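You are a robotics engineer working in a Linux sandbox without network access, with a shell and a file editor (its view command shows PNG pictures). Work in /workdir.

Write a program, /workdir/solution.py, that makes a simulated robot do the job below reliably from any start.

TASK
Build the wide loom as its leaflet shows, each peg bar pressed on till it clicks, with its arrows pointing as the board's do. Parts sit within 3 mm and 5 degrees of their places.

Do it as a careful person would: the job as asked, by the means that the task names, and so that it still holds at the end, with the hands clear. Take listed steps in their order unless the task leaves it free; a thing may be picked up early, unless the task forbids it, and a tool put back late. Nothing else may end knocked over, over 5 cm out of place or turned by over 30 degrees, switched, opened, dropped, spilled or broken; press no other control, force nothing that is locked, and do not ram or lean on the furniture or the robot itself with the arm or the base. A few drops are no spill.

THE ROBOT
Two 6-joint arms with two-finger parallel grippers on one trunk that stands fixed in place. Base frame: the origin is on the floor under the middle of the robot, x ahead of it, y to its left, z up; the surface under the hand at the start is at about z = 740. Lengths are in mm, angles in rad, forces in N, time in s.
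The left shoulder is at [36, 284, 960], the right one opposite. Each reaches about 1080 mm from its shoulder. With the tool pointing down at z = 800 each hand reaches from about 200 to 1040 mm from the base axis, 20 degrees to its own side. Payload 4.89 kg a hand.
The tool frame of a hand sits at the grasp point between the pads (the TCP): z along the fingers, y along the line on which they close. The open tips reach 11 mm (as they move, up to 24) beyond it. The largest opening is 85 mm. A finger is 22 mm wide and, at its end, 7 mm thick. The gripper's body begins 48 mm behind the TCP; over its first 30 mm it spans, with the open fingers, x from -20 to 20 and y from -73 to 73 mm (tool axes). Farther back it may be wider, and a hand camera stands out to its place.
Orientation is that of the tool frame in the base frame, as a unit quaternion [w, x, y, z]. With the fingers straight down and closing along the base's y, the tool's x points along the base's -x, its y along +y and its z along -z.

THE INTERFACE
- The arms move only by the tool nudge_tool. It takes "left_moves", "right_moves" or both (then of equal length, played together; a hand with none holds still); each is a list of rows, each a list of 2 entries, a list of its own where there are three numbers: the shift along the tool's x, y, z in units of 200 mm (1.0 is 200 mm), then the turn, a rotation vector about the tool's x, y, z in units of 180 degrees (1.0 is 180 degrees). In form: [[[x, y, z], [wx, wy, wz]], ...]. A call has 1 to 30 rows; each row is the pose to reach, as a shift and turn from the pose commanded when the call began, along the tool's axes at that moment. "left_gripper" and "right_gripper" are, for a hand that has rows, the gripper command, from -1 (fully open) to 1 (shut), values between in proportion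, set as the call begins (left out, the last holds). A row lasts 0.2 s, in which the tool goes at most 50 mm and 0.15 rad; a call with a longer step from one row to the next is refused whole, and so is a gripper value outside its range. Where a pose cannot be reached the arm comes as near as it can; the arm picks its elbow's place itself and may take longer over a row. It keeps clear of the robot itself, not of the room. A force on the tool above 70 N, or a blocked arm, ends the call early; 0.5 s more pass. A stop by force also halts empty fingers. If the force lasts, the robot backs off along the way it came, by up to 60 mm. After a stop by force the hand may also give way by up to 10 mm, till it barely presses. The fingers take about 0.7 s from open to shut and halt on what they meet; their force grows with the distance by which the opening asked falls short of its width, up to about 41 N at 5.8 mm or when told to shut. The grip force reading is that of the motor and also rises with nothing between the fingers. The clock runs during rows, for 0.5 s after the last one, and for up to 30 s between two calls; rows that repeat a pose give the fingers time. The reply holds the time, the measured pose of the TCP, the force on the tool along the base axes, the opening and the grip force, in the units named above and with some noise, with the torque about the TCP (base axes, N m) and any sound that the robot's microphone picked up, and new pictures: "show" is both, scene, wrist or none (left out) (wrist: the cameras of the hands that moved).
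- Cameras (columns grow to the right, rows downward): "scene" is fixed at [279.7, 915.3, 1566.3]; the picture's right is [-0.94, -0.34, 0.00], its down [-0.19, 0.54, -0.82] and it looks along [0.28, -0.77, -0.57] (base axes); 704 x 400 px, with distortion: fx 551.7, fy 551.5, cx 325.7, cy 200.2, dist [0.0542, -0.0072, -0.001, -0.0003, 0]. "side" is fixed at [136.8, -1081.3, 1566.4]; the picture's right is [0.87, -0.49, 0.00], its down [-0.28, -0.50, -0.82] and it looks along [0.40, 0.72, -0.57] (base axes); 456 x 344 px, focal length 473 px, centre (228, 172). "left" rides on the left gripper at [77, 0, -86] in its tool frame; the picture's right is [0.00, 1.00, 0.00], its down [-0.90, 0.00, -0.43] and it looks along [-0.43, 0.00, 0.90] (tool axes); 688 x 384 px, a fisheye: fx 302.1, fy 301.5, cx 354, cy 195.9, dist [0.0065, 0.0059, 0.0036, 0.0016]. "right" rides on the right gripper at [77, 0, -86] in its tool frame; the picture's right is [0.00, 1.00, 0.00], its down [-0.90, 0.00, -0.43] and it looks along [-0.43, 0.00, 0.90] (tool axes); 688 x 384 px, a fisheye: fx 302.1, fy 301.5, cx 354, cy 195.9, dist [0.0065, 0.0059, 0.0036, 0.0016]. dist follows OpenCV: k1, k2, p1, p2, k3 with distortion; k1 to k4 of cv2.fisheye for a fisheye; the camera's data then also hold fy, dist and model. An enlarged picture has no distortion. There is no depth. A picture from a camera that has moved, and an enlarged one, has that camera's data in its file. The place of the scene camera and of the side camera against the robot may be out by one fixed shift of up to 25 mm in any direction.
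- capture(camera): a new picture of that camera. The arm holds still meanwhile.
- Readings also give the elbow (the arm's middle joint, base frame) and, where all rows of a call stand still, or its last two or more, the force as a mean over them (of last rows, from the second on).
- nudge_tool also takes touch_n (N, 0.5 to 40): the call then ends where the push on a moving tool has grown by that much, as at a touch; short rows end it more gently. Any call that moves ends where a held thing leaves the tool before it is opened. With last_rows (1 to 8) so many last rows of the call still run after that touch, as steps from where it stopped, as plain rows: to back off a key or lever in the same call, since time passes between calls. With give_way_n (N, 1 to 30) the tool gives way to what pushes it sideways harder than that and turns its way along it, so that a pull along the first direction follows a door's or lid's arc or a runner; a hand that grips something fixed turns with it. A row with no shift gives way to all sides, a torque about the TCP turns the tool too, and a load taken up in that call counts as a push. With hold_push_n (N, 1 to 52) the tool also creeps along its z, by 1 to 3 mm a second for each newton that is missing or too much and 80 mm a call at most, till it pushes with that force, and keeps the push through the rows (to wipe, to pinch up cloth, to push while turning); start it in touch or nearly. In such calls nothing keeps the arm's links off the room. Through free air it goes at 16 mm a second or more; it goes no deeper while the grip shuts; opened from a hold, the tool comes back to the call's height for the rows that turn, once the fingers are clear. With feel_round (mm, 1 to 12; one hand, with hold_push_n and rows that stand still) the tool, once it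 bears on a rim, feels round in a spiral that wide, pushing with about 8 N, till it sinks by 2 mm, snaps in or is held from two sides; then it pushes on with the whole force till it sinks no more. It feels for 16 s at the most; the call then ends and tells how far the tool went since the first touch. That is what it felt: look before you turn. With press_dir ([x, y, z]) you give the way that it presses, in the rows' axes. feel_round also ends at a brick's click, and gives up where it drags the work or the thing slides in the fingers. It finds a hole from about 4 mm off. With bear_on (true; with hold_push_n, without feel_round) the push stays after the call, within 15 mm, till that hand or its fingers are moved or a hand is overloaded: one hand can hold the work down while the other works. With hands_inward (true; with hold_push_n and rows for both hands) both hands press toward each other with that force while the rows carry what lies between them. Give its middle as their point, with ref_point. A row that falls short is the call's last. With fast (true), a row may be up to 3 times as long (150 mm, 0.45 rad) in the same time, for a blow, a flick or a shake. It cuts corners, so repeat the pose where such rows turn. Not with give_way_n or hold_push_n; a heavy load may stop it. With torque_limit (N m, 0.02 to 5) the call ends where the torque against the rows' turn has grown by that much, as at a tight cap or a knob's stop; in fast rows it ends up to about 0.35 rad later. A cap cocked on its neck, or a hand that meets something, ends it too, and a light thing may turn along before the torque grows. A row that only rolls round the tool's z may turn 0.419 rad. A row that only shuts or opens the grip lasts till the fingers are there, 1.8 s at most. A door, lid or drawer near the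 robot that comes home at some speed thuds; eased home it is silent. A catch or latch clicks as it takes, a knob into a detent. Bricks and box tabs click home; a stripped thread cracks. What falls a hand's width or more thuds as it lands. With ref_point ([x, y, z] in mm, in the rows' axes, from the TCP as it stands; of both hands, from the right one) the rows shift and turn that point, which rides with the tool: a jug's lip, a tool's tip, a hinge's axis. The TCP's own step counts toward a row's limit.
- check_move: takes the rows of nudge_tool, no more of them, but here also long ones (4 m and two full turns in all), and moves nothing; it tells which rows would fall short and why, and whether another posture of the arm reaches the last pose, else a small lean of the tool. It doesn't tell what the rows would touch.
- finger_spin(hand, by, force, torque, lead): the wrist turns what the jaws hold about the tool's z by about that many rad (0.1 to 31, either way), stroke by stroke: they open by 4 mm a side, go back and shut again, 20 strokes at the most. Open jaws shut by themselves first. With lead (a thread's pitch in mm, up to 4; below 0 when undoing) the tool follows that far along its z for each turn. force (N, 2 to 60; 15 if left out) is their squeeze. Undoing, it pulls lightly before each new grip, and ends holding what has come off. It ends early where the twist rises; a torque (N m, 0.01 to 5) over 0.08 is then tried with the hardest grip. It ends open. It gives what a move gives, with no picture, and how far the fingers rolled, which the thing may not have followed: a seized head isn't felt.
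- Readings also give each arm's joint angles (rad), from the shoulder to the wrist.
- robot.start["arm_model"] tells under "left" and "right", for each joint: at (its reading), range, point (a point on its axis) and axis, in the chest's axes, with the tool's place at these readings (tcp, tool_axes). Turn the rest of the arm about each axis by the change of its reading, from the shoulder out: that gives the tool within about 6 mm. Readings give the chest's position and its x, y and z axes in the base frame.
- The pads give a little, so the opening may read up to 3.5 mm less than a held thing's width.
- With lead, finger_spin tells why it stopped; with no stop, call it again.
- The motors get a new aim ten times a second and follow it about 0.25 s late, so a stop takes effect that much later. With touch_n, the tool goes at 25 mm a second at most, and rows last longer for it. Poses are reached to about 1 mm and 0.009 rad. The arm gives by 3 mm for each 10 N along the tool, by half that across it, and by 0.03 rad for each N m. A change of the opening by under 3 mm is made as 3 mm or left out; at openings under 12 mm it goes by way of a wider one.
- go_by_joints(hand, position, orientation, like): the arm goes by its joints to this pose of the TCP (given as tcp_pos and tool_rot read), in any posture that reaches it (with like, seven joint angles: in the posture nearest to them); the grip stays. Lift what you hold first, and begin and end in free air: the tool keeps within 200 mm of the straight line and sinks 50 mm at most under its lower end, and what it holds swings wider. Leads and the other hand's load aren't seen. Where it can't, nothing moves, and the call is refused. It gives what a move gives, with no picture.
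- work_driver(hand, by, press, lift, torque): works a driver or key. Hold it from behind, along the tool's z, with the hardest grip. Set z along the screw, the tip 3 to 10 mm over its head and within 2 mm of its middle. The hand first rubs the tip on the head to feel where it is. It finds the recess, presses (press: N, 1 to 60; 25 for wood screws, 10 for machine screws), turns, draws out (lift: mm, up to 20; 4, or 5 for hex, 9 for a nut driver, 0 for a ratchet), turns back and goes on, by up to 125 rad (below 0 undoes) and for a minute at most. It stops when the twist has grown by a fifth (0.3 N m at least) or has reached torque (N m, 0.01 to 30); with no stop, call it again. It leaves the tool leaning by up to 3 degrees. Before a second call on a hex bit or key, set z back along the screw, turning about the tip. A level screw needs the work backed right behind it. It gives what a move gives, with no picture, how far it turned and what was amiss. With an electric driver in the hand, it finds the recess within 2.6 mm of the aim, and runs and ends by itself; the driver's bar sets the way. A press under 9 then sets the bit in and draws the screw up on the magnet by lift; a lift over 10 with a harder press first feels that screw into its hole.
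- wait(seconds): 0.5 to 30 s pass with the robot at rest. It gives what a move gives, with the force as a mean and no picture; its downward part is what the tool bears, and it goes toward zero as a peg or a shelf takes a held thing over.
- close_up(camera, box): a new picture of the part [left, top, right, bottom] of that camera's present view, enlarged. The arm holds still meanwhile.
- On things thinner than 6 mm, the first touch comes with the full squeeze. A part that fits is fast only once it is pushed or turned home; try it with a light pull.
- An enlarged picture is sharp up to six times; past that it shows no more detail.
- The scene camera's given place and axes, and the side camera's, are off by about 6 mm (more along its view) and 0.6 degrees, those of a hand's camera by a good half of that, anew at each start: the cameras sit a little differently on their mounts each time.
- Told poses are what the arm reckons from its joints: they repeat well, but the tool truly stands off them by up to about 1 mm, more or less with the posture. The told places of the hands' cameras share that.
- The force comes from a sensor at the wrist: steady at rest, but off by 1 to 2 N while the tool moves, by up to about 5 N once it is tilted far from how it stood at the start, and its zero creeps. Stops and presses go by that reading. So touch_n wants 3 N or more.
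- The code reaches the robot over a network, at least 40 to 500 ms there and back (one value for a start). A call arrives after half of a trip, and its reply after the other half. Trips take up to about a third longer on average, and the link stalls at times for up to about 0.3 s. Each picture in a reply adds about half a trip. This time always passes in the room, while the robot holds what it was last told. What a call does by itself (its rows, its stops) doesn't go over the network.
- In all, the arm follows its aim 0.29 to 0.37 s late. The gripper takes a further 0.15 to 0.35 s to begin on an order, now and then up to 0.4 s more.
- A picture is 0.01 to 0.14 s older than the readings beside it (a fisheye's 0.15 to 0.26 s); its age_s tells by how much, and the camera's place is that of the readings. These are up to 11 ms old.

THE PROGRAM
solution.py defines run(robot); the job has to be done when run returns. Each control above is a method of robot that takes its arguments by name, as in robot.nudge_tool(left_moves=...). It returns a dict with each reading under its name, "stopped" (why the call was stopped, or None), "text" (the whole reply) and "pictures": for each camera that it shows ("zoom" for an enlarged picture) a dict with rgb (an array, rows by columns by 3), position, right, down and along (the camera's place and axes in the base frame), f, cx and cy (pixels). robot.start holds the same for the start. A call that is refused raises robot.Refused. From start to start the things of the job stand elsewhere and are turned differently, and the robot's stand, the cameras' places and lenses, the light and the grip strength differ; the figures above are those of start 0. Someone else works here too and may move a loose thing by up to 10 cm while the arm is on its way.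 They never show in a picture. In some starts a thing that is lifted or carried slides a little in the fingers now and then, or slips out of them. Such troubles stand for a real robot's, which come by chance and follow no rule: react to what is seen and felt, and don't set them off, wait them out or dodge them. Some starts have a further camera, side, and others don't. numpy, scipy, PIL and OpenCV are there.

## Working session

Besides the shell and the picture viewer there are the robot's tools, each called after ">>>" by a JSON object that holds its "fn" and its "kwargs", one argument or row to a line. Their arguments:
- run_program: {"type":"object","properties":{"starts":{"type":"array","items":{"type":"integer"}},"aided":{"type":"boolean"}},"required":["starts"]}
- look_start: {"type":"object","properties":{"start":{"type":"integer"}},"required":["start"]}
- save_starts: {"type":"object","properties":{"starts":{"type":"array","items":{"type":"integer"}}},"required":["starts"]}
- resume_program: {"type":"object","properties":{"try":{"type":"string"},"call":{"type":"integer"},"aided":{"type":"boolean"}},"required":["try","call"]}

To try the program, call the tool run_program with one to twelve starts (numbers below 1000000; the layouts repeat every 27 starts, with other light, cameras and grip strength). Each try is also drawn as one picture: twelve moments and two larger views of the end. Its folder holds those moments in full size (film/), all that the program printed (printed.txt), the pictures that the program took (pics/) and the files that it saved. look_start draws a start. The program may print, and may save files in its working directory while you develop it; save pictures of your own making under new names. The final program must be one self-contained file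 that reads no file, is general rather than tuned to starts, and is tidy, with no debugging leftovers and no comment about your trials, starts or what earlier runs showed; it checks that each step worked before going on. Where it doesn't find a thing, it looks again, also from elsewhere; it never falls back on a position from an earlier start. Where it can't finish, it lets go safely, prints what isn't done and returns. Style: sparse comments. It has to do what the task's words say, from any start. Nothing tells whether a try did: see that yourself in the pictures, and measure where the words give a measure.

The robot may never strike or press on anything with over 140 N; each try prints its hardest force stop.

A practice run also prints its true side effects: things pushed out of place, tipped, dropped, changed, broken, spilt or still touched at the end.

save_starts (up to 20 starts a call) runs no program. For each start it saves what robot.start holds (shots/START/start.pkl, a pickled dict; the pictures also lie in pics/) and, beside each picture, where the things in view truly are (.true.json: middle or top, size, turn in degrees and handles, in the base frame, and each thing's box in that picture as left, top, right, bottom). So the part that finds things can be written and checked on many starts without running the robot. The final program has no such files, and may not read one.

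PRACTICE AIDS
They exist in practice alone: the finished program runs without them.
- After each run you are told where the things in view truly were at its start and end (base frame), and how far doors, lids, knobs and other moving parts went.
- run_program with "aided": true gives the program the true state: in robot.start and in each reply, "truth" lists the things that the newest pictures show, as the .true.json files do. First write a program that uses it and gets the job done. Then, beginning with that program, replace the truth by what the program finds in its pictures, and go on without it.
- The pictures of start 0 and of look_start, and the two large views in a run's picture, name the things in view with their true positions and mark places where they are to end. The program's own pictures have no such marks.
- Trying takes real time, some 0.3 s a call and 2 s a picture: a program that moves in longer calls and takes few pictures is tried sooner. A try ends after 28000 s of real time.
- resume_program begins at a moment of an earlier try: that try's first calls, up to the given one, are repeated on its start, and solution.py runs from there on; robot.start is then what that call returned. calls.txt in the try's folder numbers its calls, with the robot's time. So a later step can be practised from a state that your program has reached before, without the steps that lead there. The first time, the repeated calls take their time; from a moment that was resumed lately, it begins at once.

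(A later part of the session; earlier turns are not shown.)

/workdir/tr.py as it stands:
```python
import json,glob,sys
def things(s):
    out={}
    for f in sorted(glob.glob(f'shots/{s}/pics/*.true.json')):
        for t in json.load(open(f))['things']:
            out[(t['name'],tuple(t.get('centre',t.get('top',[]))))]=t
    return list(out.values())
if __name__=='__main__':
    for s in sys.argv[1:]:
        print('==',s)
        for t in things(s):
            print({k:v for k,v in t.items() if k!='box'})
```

View /workdir/runs/003_start2/pics/007_zoom.png

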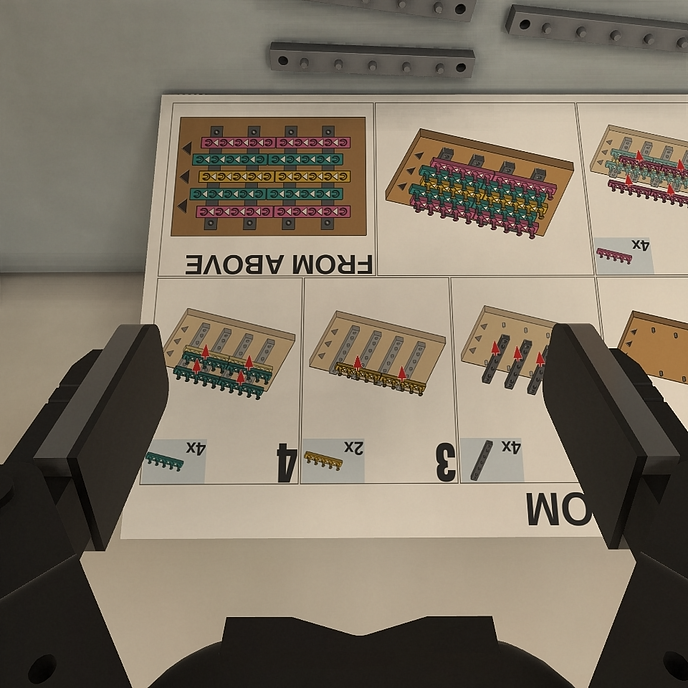

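View /workdir/runs/003_start2/pics/006_right.png

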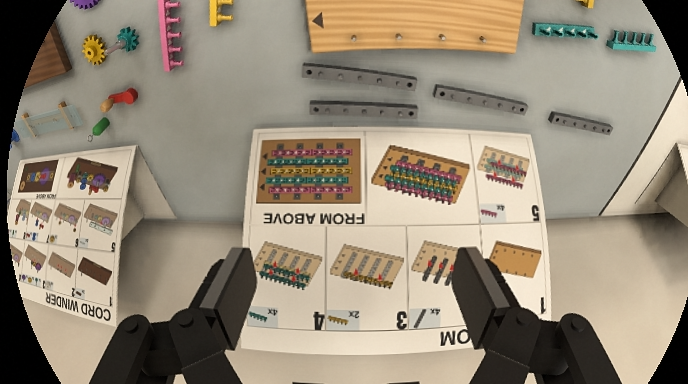

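```bash
cd /workdir; cat > solution.py <<'E'
import numpy as np, cv2
from scipy.spatial.transform import Rotation as Rot

def pose(r, h):
    q = r[h + '_tool_rot']
    return np.array(r[h + '_tcp_pos'], float), Rot.from_quat([q[1], q[2], q[3], q[0]]).as_matrix()

def go(robot, r, h, p, R, **kw):
    p0, R0 = pose(r, h)
    d = R0.T @ (np.array(p) - p0)
    w = Rot.from_matrix(R0.T @ R).as_rotvec()
    n = int(max(1, np.ceil(np.linalg.norm(d) / 45), np.ceil(np.linalg.norm(w) / 0.14)))
    rows = [[list(d * (i + 1) / n / 200), list(w * (i + 1) / n / np.pi)] for i in range(n)]
    return robot.nudge_tool(**{h + '_moves': rows}, **kw)

def proj(c, P):
    d = np.array(P) - c['position']
    x, y, z = d @ c['right'], d @ c['down'], d @ c['along']
    rr = np.hypot(x, y); t = np.arctan2(rr, z); k = c['dist']
    td = t * (1 + k[0]*t**2 + k[1]*t**4 + k[2]*t**6 + k[3]*t**8)
    return c['cx'] + c['f']*td*x/rr, c['cy'] + c['fy']*td*y/rr

def zoom(robot, r, h, P, half):
    u, v = proj(r['pictures'][h], P)
    box = [int(max(0,u-half)), int(max(0,v-half)), int(min(688,u+half)), int(min(384,v+half))]
    z = robot.close_up(camera=h, box=box)
    print(box, z['text'], z['pictures']['zoom']['rgb'].shape)

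def run(robot):
    r = robot.start
    D = np.diag([-1., 1, -1])
    R = Rot.from_rotvec([0, -0.35, 0]).as_matrix() @ D
    r = go(robot, r, 'right', [760, -100, 1050], R, show='wrist')
    for box in ([250, 130, 370, 215],[365,130,480,215],[465,130,550,225]):
        z = robot.close_up(camera='right', box=box)
    r = go(robot, r, 'right', [740, -30, 1080], Rot.from_rotvec([0, -0.7, 0]).as_matrix() @ D, show='wrist')
    robot.close_up(camera='right', box=[230,100,470,300])
    r = go(robot, r, 'right', [660, -28, 900], D, show='wrist')
    zoom(robot, r, 'right', [679,-28,760], 170)
    zoom(robot, r, 'right', [679,-100,760], 70)
    r = go(robot, r, 'right', [770, -90, 850], D, show='wrist')
    zoom(robot, r, 'right', [804,-92,750], 130)
    r = go(robot, r, 'right', [660, -247, 850], D, show='wrist')
    zoom(robot, r, 'right', [675,-247,750], 90)
    r = go(robot, r, 'right', [660, -200, 850], D, show='wrist')
    zoom(robot, r, 'right', [675,-247,750], 90)
    r = go(robot, r, 'right', [660, -310, 850], D, show='wrist')
    zoom(robot, r, 'right', [675,-247,750], 90)
    r = go(robot, r, 'left', [720, 177, 850], D, show='wrist')
    zoom(robot, r, 'left', [711,177,750], 90)
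    r = go(robot, r, 'left', [780, 177, 850], D, show='wrist')
    zoom(robot, r, 'left', [711,177,750], 110)
    r = go(robot, r, 'left', [630, 310, 830], D, show='wrist')
    zoom(robot, r, 'left', [693,310,750], 90)
    r = go(robot, r, 'left', [810, 310, 830], D, show='wrist')
    zoom(robot, r, 'left', [693,310,750], 110)
E
```

```text
(no output)
```

>>> {"fn": "run_program", "kwargs": {
  "starts": [2]
}}

```text
start 2: the program ran to its end; ended at 23 s after 25 calls; force stops 0; side effects: none; picture: runs/004_start2/film.png
truly, at the start (base frame, mm): loom board middle [679.0, -28.0, 755.0], turned -87.0 degrees; stud rail middle [804.0, -92.0, 748.0], turned -8.0 degrees; stud rail middle [850.0, 275.0, 748.0], turned 177.0 degrees; stud rail middle [852.0, -86.0, 748.0], turned -3.0 degrees; stud rail middle [830.0, 78.0, 748.0], turned -6.0 degrees; pink peg bar middle [453.0, -33.0, 748.0], turned -177.0 degrees; pink peg bar middle [465.0, 262.0, 748.0], turned 74.0 degrees; teal peg bar middle [467.0, -246.0, 748.0], turned 40.0 degrees; teal peg bar middle [693.0, 310.0, 748.0], turned -79.0 degrees; yellow peg bar middle [675.0, -247.0, 748.0], turned 170.0 degrees; yellow peg bar middle [622.0, 183.0, 748.0], turned 10.0 degrees; teal peg bar middle [498.0, -93.0, 748.0], turned 171.0 degrees; teal peg bar middle [711.0, 177.0, 753.0], turned -80.0 degrees; pink peg bar middle [500.0, 130.0, 748.0], turned -120.0 degrees; pink peg bar middle [724.0, -329.0, 748.0], turned 169.0 degrees; small gear middle [716.0, -405.0, 768.0], turned -90.0 degrees
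truly, at the end (base frame, mm): loom board middle [679.0, -28.0, 755.0], turned -87.0 degrees; stud rail middle [804.0, -92.0, 748.0], turned -8.0 degrees; stud rail middle [850.0, 275.0, 748.0], turned 177.0 degrees; stud rail middle [852.0, -86.0, 748.0], turned -3.0 degrees; stud rail middle [830.0, 78.0, 748.0], turned -6.0 degrees; pink peg bar middle [453.0, -33.0, 748.0], turned -177.0 degrees; pink peg bar middle [465.0, 262.0, 748.0], turned 74.0 degrees; teal peg bar middle [467.0, -246.0, 748.0], turned 40.0 degrees; teal peg bar middle [693.0, 310.0, 748.0], turned -79.0 degrees; yellow peg bar middle [675.0, -247.0, 748.0], turned 170.0 degrees; yellow peg bar middle [622.0, 183.0, 748.0], turned 10.0 degrees; teal peg bar middle [498.0, -93.0, 748.0], turned 171.0 degrees; teal peg bar middle [711.0, 177.0, 753.0], turned -80.0 degrees; pink peg bar middle [500.0, 130.0, 748.0], turned -120.0 degrees; pink peg bar middle [724.0, -329.0, 748.0], turned 169.0 degrees; small gear middle [716.0, -405.0, 768.0], turned -90.0 degrees
[184, 14, 524, 354] 1.56 times; it has an f, cx and cy of its own (688, 688, 3)
[198, 114, 338, 254] 4.31 times; it has an f, cx and cy of its own (688, 688, 3)
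[220, 96, 480, 356] 2.23 times; it has an f, cx and cy of its own (688, 688, 3)
[261, 110, 441, 290] 3.58 times; it has an f, cx and cy of its own (688, 688, 3)
[197, 111, 377, 291] 3.36 times; it has an f, cx and cy of its own (688, 688, 3)
[351, 111, 531, 291] 3.27 times; it has an f, cx and cy of its own (688, 688, 3)
[263, 77, 443, 257] 3.51 times; it has an f, cx and cy of its own (688, 688, 3)
[244, 0, 464, 184] 2.55 times; it has an f, cx and cy of its own (688, 688, 3)
[263, 184, 443, 364] 3.31 times; it has an f, cx and cy of its own (688, 688, 3)
[244, 0, 464, 96] 2.55 times; it has an f, cx and cy of its own (688, 688, 3)
```

```bash
cd /workdir; ls runs/004_start2/pics | grep png | tr '\n' ' '; cat > mont.py <<'E'
import cv2,sys,numpy as np
def mont(files,out,cols,w=None,rot=False):
    ims=[cv2.imread(f) if isinstance(f,str) else f for f in files]
    if rot: ims=[i[::-1,::-1] for i in ims]
    if w: ims=[cv2.resize(i,(w,int(i.shape[0]*w/i.shape[1])),interpolation=cv2.INTER_AREA) for i in ims]
    H=max(i.shape[0] for i in ims);W=max(i.shape[1] for i in ims)
    rows=(len(ims)+cols-1)//cols
    o=np.zeros((H*rows,W*cols,3),np.uint8)
    for k,i in enumerate(ims):
        o[k//cols*H:k//cols*H+i.shape[0],k%cols*W:k%cols*W+i.shape[1]]=i
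    cv2.imwrite(out,o)
if __name__=='__main__':
    mont(sys.argv[4:],sys.argv[1],int(sys.argv[2]),int(sys.argv[3]) or None)
E
python3 -c "
from mont import *
d='runs/004_start2/pics/'
mont([d+f'{i:03d}_zoom.png' for i in (2,3,4,6)],'pics/a.png',2,None,True)
mont([d+f'{i:03d}_zoom.png' for i in (8,9,11,13)],'pics/b.png',2)
mont([d+f'{i:03d}_zoom.png' for i in (15,17,19,21,23,25)],'pics/c.png',3,560)
"
```

```text
000_left.png 000_right.png 000_scene.png 000_side.png 001_right.png 002_zoom.png 003_zoom.png 004_zoom.png 005_right.png 006_zoom.png 007_right.png 009_zoom.png 010_zoom.png 011_right.png 012_zoom.png 013_right.png 014_zoom.png 016_right.png 017_zoom.png 018_right.png 019_zoom.png 020_left.png 022_zoom.png 023_left.png 024_zoom.png 025_left.png 026_zoom.png 027_left.png 029_zoom.png [ WARN:0@0.124] global loadsave.cpp:275 findDecoder imread_('runs/004_start2/pics/008_zoom.png'): can't open/read file: check file path/integrity
[ WARN:0@0.135] global loadsave.cpp:275 findDecoder imread_('runs/004_start2/pics/011_zoom.png'): can't open/read file: check file path/integrity
[ WARN:0@0.135] global loadsave.cpp:275 findDecoder imread_('runs/004_start2/pics/013_zoom.png'): can't open/read file: check file path/integrity
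Traceback (most recent call last):
  File "<string>", line 5, in <module>
    mont([d+f'{i:03d}_zoom.png' for i in (8,9,11,13)],'pics/b.png',2)
    ~~~~^^^^^^^^^^^^^^^^^^^^^^^^^^^^^^^^^^^^^^^^^^^^^^^^^^^^^^^^^^^^^
  File "/workdir/mont.py", line 6, in mont
    H=max(i.shape[0] for i in ims);W=max(i.shape[1] for i in ims)
  File "/workdir/mont.py", line 6, in <genexpr>
    H=max(i.shape[0] for i in ims);W=max(i.shape[1] for i in ims)
          ^^^^^^^
AttributeError: 'NoneType' object has no attribute 'shape'
```

View /workdir/pics/a.png

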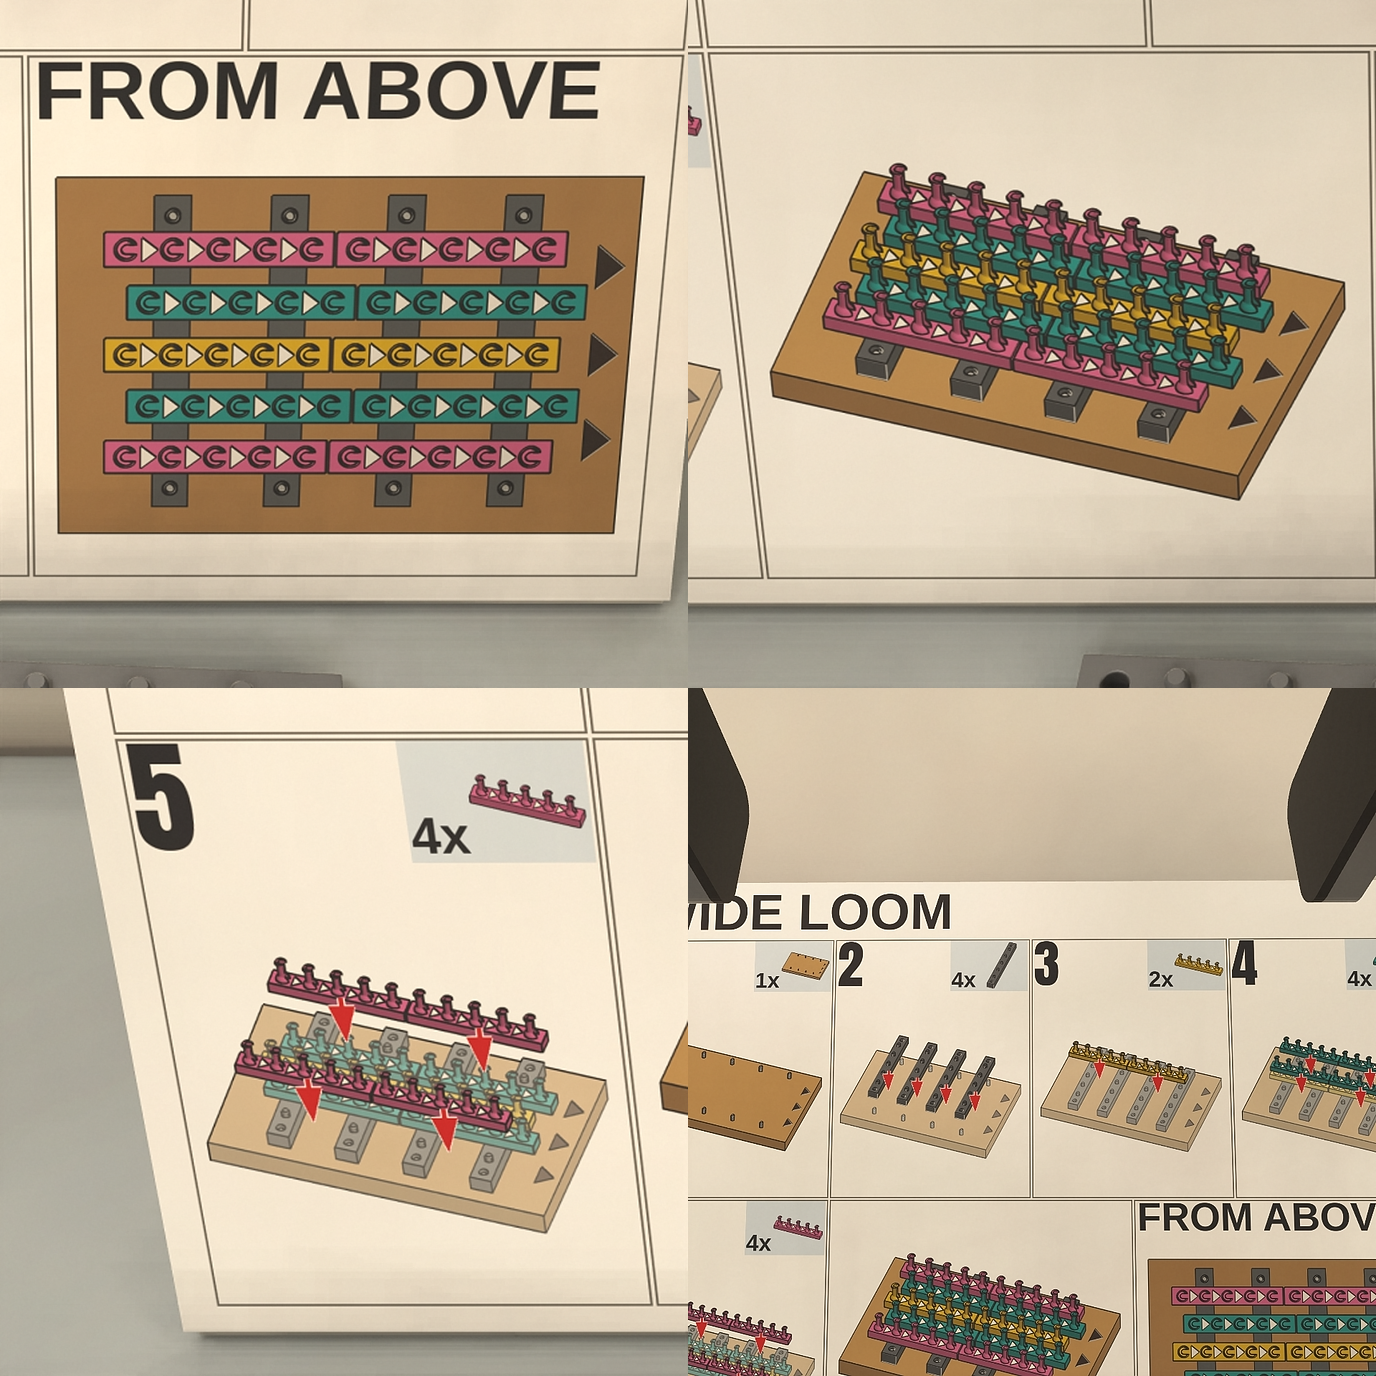

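View /workdir/pics/b.png

```text
The path /workdir/pics/b.png does not exist. Please provide a valid path.
```

View /workdir/pics/c.png

```text
The path /workdir/pics/c.png does not exist. Please provide a valid path.
```

```bash
cd /workdir; python3 -c "
from mont import *
d='runs/004_start2/pics/'
mont([d+f'{i:03d}_zoom.png' for i in (9,10,12,14)],'pics/b.png',2)
mont([d+f'{i:03d}_zoom.png' for i in (17,19,22,24,26,29)],'pics/c.png',3,560)
"
```

```text
(no output)
```

View /workdir/pics/b.png

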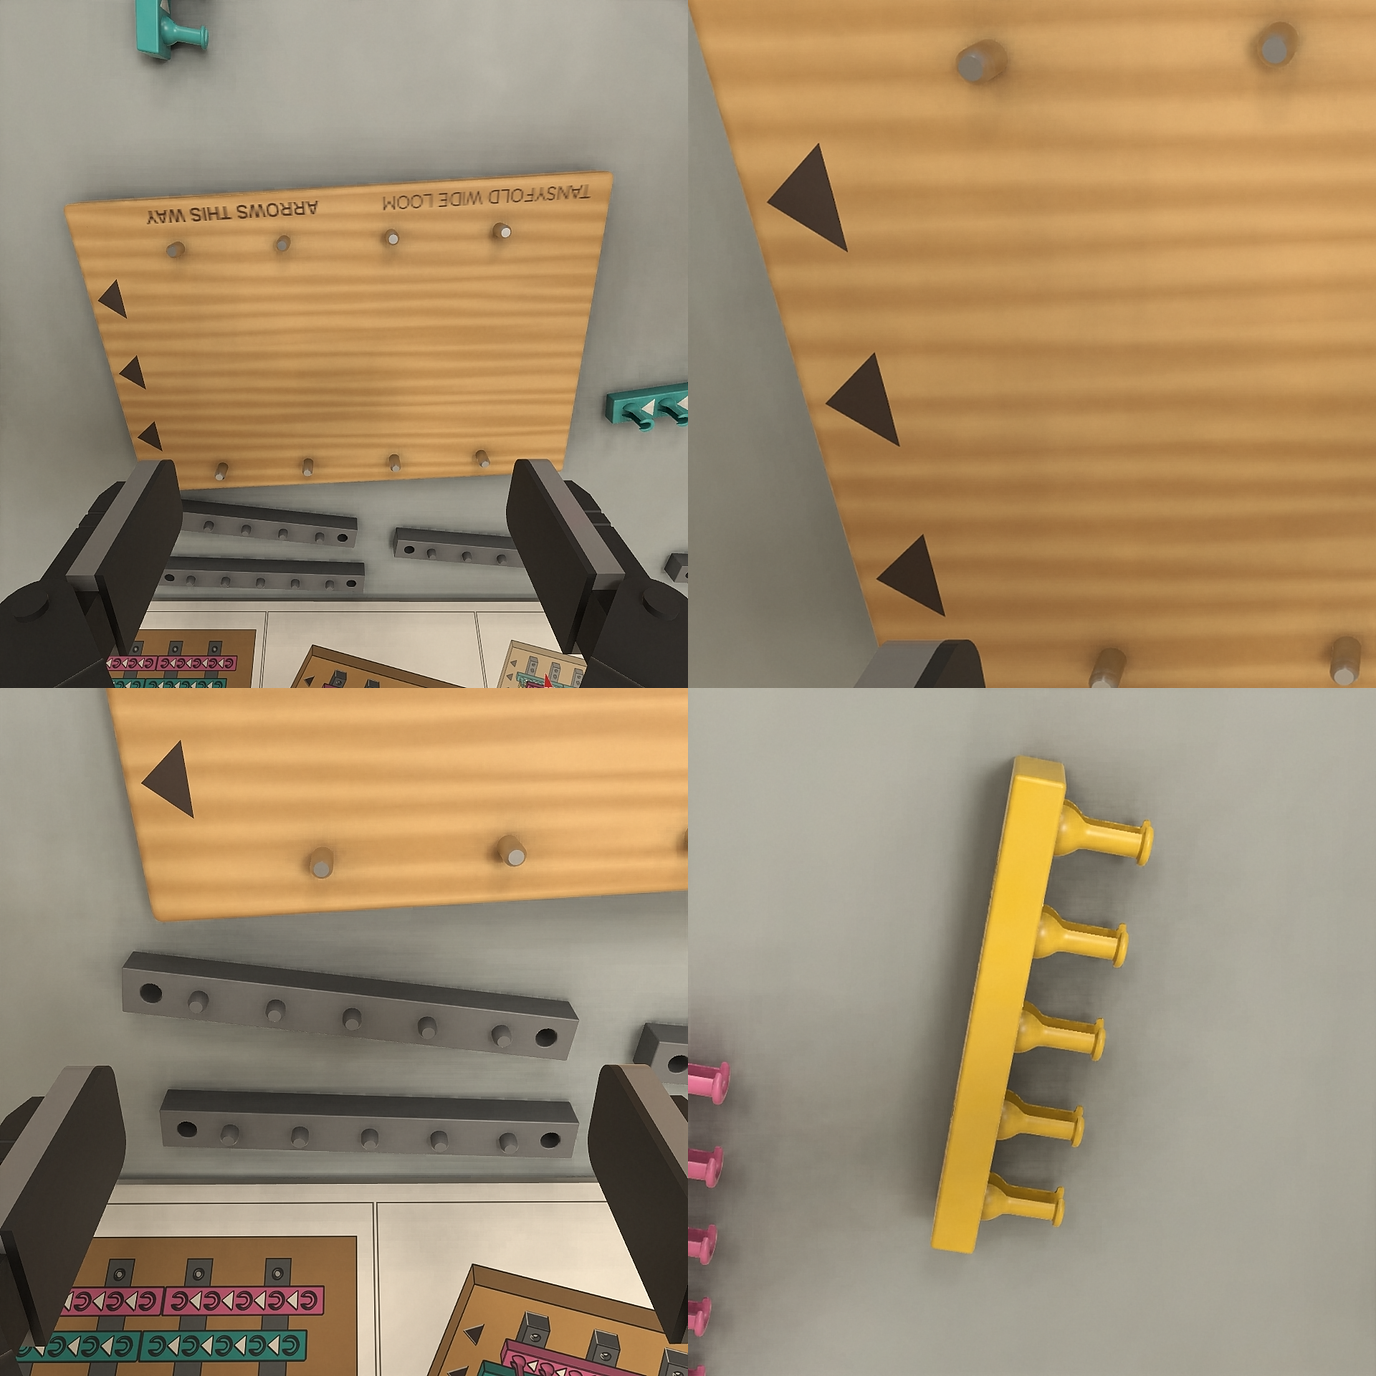

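View /workdir/pics/c.png

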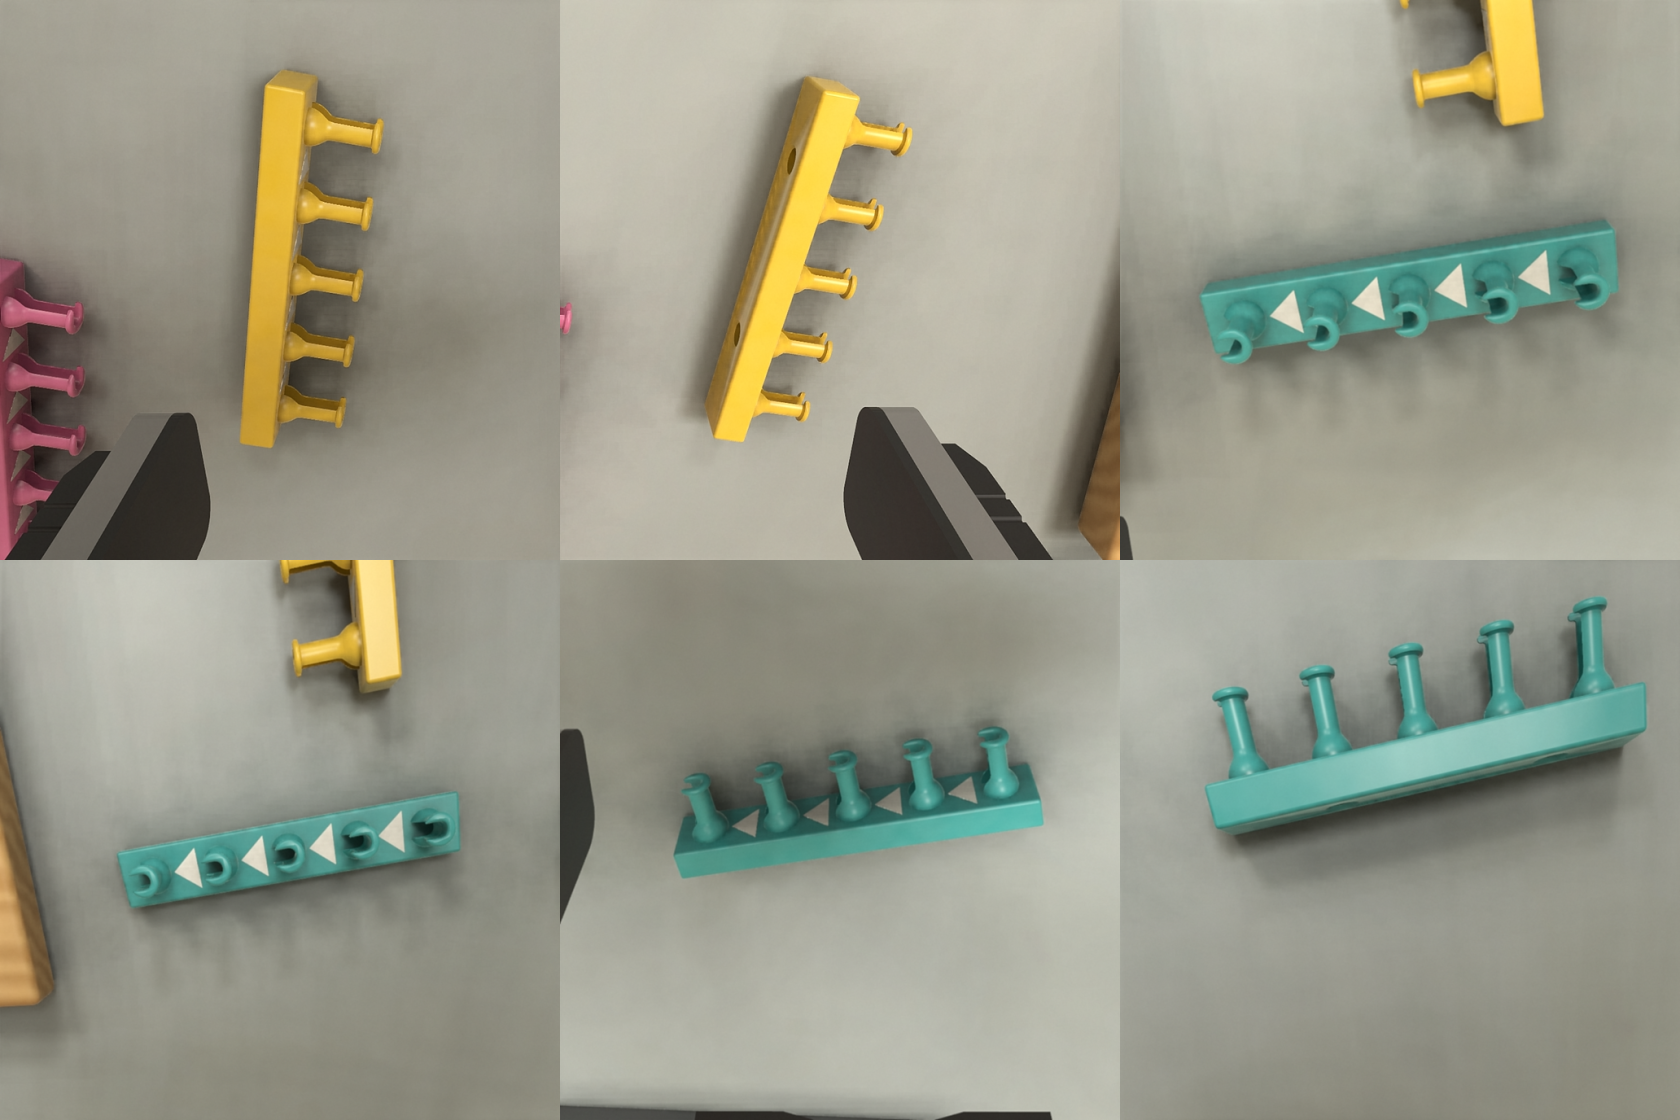

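```bash
cd /workdir; python3 - <<'E'
from tr import things
import numpy as np, pickle, collections
cnt=collections.Counter()
for s in range(27):
    T=things(s)
    st=pickle.load(open(f'shots/{s}/start.pkl','rb'))
    b=[t for t in T if t['name']=='loom board'][0]
    P=[t for t in T if 'peg bar' in t['name'] or 'rail' in t['name']]
    xy=np.array([t['centre'][:2] for t in P])
    for t in P: cnt[(t['name'],t['tilt'],tuple(t['size']),tuple(t['foot_top_z']))]+=1
    oth=[(t['name'],t.get('centre')) for t in T if t not in P and t is not b]
    print(s,b['centre'],b['yaw'],len(P),xy.min(0),xy.max(0),'up',sum(t['tilt']==0 for t in P if 'bar' in t['name']),list(st['pictures'])[3:],st['left_tcp_pos'],st['right_tcp_pos'],st['chest position'],oth)
for k,v in sorted(cnt.items()): print(k,v)
E
```

```text
0 [540.0, -116.0, 755.0] -34.0 14 [ 519. -435.] [920. 222.] up 2 ['side'] [522.5, 203.1, 1059.3] [604.7, -415.7, 1091.7] [0.1, -0.0, 959.9] [('large gear', [666.0, -555.0, 767.0])]
1 [543.0, 37.0, 755.0] 158.0 14 [ 492. -280.] [918. 346.] up 1 ['side'] [642.0, 383.4, 1050.4] [546.6, -125.2, 1074.0] [-0.1, 0.1, 960.0] [('beeswax', [797.0, 645.0, 749.0])]
2 [679.0, -28.0, 755.0] -87.0 14 [ 453. -329.] [852. 310.] up 1 ['side'] [551.7, 246.9, 1033.9] [530.7, -180.3, 1087.0] [0.1, 0.0, 959.9] [('small gear', [716.0, -405.0, 768.0])]
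3 [653.0, -62.0, 755.0] -86.0 14 [ 432. -342.] [853. 279.] up 1 ['side'] [622.7, 172.7, 1084.5] [587.5, -361.0, 990.2] [0.0, -0.0, 960.0] [('large gear', [616.0, -505.0, 767.0])]
4 [752.0, -86.0, 755.0] -97.0 14 [ 523. -408.] [963. 255.] up 1 ['side'] [538.4, 157.0, 1061.6] [566.7, -330.0, 1037.4] [0.1, 0.0, 960.0] [('large gear', [716.0, -555.0, 767.0])]
5 [729.0, 1.0, 755.0] -91.0 14 [ 492. -326.] [887. 333.] up 1 ['side'] [642.3, 202.6, 1014.3] [551.3, -365.8, 992.3] [-0.2, -0.1, 960.0] [('large gear', [666.0, -455.0, 767.0])]
6 [729.0, 50.0, 755.0] -90.0 14 [ 548. -300.] [905. 336.] up 2 ['side'] [569.7, 230.0, 986.3] [545.1, -132.6, 1004.5] [0.1, -0.1, 960.2] [('large gear', [666.0, -405.0, 767.0])]
7 [759.0, -94.0, 755.0] -86.0 14 [ 489. -400.] [893. 221.] up 0 ['side'] [548.5, 115.4, 985.5] [636.1, -328.3, 1090.2] [0.1, -0.0, 960.0] [('small gear', [766.0, -505.0, 768.0])]
8 [666.0, -16.0, 755.0] 3.0 14 [ 567. -288.] [955. 407.] up 2 ['side'] [619.6, 241.1, 992.0] [588.1, -222.8, 1089.4] [0.1, 0.1, 960.1] [('large gear', [716.0, -405.0, 767.0])]
9 [565.0, -39.0, 755.0] 47.0 14 [ 432. -393.] [851. 252.] up 2 ['side'] [674.7, 268.0, 1068.9] [559.9, -238.0, 1075.0] [0.1, -0.1, 960.0] [('small gear', [716.0, -455.0, 768.0])]
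10 [794.0, 40.0, 755.0] -89.0 14 [ 513. -250.] [1012.  407.] up 0 ['side'] [564.1, 231.6, 997.9] [538.2, -156.3, 992.7] [-0.0, 0.1, 960.0] [('large gear', [716.0, -405.0, 767.0])]
11 [674.0, 63.0, 755.0] 179.0 14 [ 608. -316.] [958. 346.] up 2 ['side'] [645.3, 309.5, 1085.5] [570.1, -239.7, 1082.3] [-0.2, 0.3, 960.1] [('large gear', [716.0, -455.0, 767.0])]
12 [678.0, -50.0, 755.0] -90.0 14 [ 395. -319.] [935. 290.] up 0 ['side'] [602.1, 270.8, 1019.1] [546.7, -340.6, 990.3] [-0.1, -0.3, 960.0] [('large gear', [616.0, -505.0, 767.0])]
13 [686.0, 48.0, 755.0] -89.0 14 [ 402. -308.] [852. 389.] up 1 ['side'] [654.7, 400.2, 1036.9] [700.9, -268.2, 1026.5] [0.2, 0.1, 959.9] [('small gear', [716.0, -355.0, 768.0])]
14 [569.0, -21.0, 755.0] -89.0 14 [ 375. -316.] [789. 337.] up 1 ['side'] [518.1, 213.6, 1050.9] [536.1, -162.8, 1041.7] [0.1, -0.0, 959.8] [('small gear', [616.0, -405.0, 768.0])]
15 [795.0, -1.0, 755.0] -90.0 14 [ 528. -271.] [961. 331.] up 0 ['side'] [531.6, 278.0, 1002.4] [625.0, -267.3, 1026.0] [0.2, 0.0, 959.9] [('large gear', [716.0, -455.0, 767.0])]
16 [760.0, -75.0, 755.0] -90.0 14 [ 527. -353.] [1049.  311.] up 1 ['side'] [569.2, 197.9, 989.6] [547.1, -329.9, 989.3] [0.1, 0.1, 960.1] [('large gear', [716.0, -505.0, 767.0])]
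17 [559.0, -71.0, 755.0] 167.0 14 [ 439. -318.] [911. 281.] up 0 ['side'] [615.4, 252.0, 1006.6] [502.9, -246.8, 1065.4] [-0.2, -0.1, 960.0] [('beeswax', [747.0, 545.0, 749.0])]
18 [778.0, -50.0, 755.0] -90.0 14 [ 475. -355.] [969. 260.] up 0 ['side'] [550.7, 272.8, 995.0] [628.0, -195.2, 993.3] [0.0, -0.1, 960.1] [('small gear', [816.0, -455.0, 768.0])]
19 [662.0, -51.0, 755.0] 12.0 14 [ 537. -348.] [901. 338.] up 0 ['side'] [673.2, 200.2, 999.1] [650.6, -359.5, 1048.1] [0.2, -0.1, 959.8] [('large gear', [666.0, -455.0, 767.0])]
20 [612.0, -40.0, 755.0] 87.0 14 [ 605. -376.] [1007.  238.] up 0 ['side'] [593.3, 205.2, 1006.1] [645.4, -343.9, 1083.8] [-0.0, -0.1, 959.9] [('large gear', [766.0, -505.0, 767.0])]
21 [678.0, -50.0, 755.0] -90.0 14 [ 433. -354.] [858. 307.] up 2 ['side'] [614.0, 305.5, 1017.1] [707.8, -385.6, 1038.5] [0.1, 0.0, 959.9] [('small gear', [716.0, -455.0, 768.0])]
22 [733.0, -97.0, 755.0] -89.0 14 [ 515. -414.] [909. 187.] up 1 ['side'] [530.2, 182.0, 994.7] [636.6, -360.9, 991.4] [0.0, 0.0, 960.0] [('small gear', [766.0, -505.0, 768.0])]
23 [518.0, -97.0, 755.0] -20.0 14 [ 571. -379.] [916. 275.] up 0 ['side'] [713.3, 371.1, 986.5] [537.1, -160.9, 1047.7] [-0.1, -0.1, 959.9] [('beeswax', [797.0, 545.0, 749.0])]
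24 [728.0, -50.0, 755.0] -90.0 14 [ 512. -366.] [958. 311.] up 0 ['side'] [642.8, 224.0, 1034.5] [689.7, -412.1, 1029.5] [-0.2, -0.1, 959.9] [('small gear', [766.0, -455.0, 768.0])]
25 [679.0, 50.0, 755.0] -90.0 14 [ 392. -281.] [862. 342.] up 0 ['side'] [560.0, 401.6, 1065.1] [662.6, -149.7, 1008.2] [-0.1, 0.0, 960.1] [('small gear', [716.0, -355.0, 768.0])]
26 [508.0, 120.0, 755.0] -18.0 14 [ 459. -241.] [846. 380.] up 1 ['side'] [501.4, 319.8, 990.3] [517.5, -215.1, 1089.3] [-0.1, -0.0, 960.1] [('large gear', [616.0, -355.0, 767.0])]
('pink peg bar', 0, (99.0, 16.0, 26.0), (740.0, 766.0)) 9
('pink peg bar', 90, (99.0, 16.0, 26.0), (740.0, 756.0)) 99
('stud rail', 0, (16.0, 144.0, 17.0), (740.0, 757.0)) 108
('teal peg bar', 0, (99.0, 16.0, 26.0), (740.0, 766.0)) 9
('teal peg bar', 90, (99.0, 16.0, 26.0), (740.0, 756.0)) 99
('yellow peg bar', 0, (99.0, 16.0, 26.0), (740.0, 766.0)) 4
('yellow peg bar', 90, (99.0, 16.0, 26.0), (740.0, 756.0)) 50
```

>>> {"fn": "look_start", "kwargs": {
  "start": 7
}}

```text
clock: 0.0
left_tcp_pos: [548.5, 115.4, 985.5]
left_tool_rot: [0.0, 0.0, 1.0, 0.0]
left_force: [0.0, 0.0, 0.0]
left_wrist_torque: [0.0, 0.0, 0.0]
left_finger_gap: 85.3
left_grip_force: 0.0
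left_joint angles: [0.323, 0.229, 0.0, 1.724, 1.953, 1.571, 0.323]
left_elbow: [149.1, 383.1, 1374.0]
right_tcp_pos: [636.1, -328.3, 1090.2]
right_tool_rot: [0.001, 0.0, 1.0, 0.0]
right_force: [0.0, 0.0, 0.0]
right_wrist_torque: [0.0, 0.0, 0.0]
right_finger_gap: 85.3
right_grip_force: 0.1
right_joint angles: [-0.073, 0.185, 0.0, 1.501, 1.688, 1.571, -0.073]
right_elbow: [139.2, -418.9, 1378.1]
chest position: [0.1, -0.0, 960.0]
chest axes: [[1.0, -0.0002, 0.0], [0.0002, 1.0, 0.0], [0.0, 0.0, 1.0]]
pictures: runs/005_start7/pics/000_scene.png, runs/005_start7/pics/000_right.png, runs/005_start7/pics/000_left.png, runs/005_start7/pics/000_side.png
```

```bash
cd /workdir; python3 - <<'E'
from tr import things
import numpy as np, cv2
from mont import mont
ims=[]
col={'pink':(180,100,255),'teal':(160,160,0),'yell':(0,200,240),'stud':(80,80,80),'loom':(80,150,200)}
for s in range(27):
    im=np.full((200,260,3),255,np.uint8)
    f=lambda p:(int(130-p[1]/4.4),int(200-(p[0]-280)/4.2))
    for t in things(s):
        a=np.radians(t['yaw']);R=np.array([[np.cos(a),-np.sin(a)],[np.sin(a),np.cos(a)]])
        sx,sy=t['size'][:2]
        if t['tilt']==90: sy=26
        c=[f(R@np.array([i*sx/2,j*sy/2])+t['centre'][:2]) for i,j in((1,1),(1,-1),(-1,-1),(-1,1))]
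        cv2.fillPoly(im,[np.array(c)],col.get(t['name'][:4],(200,0,100)))
    cv2.putText(im,str(s),(2,14),0,.5,(0,0,0));cv2.rectangle(im,(0,0),(259,199),(0,0,0))
    ims.append(im)
mont(ims,'pics/a.png',7)
ims=[cv2.imread(f'/workdir/shots/{s}/pics/000_scene.png') for s in range(9,27)]
mont(ims,'pics/b.png',4,480)
E
```

```text
(no output)
```

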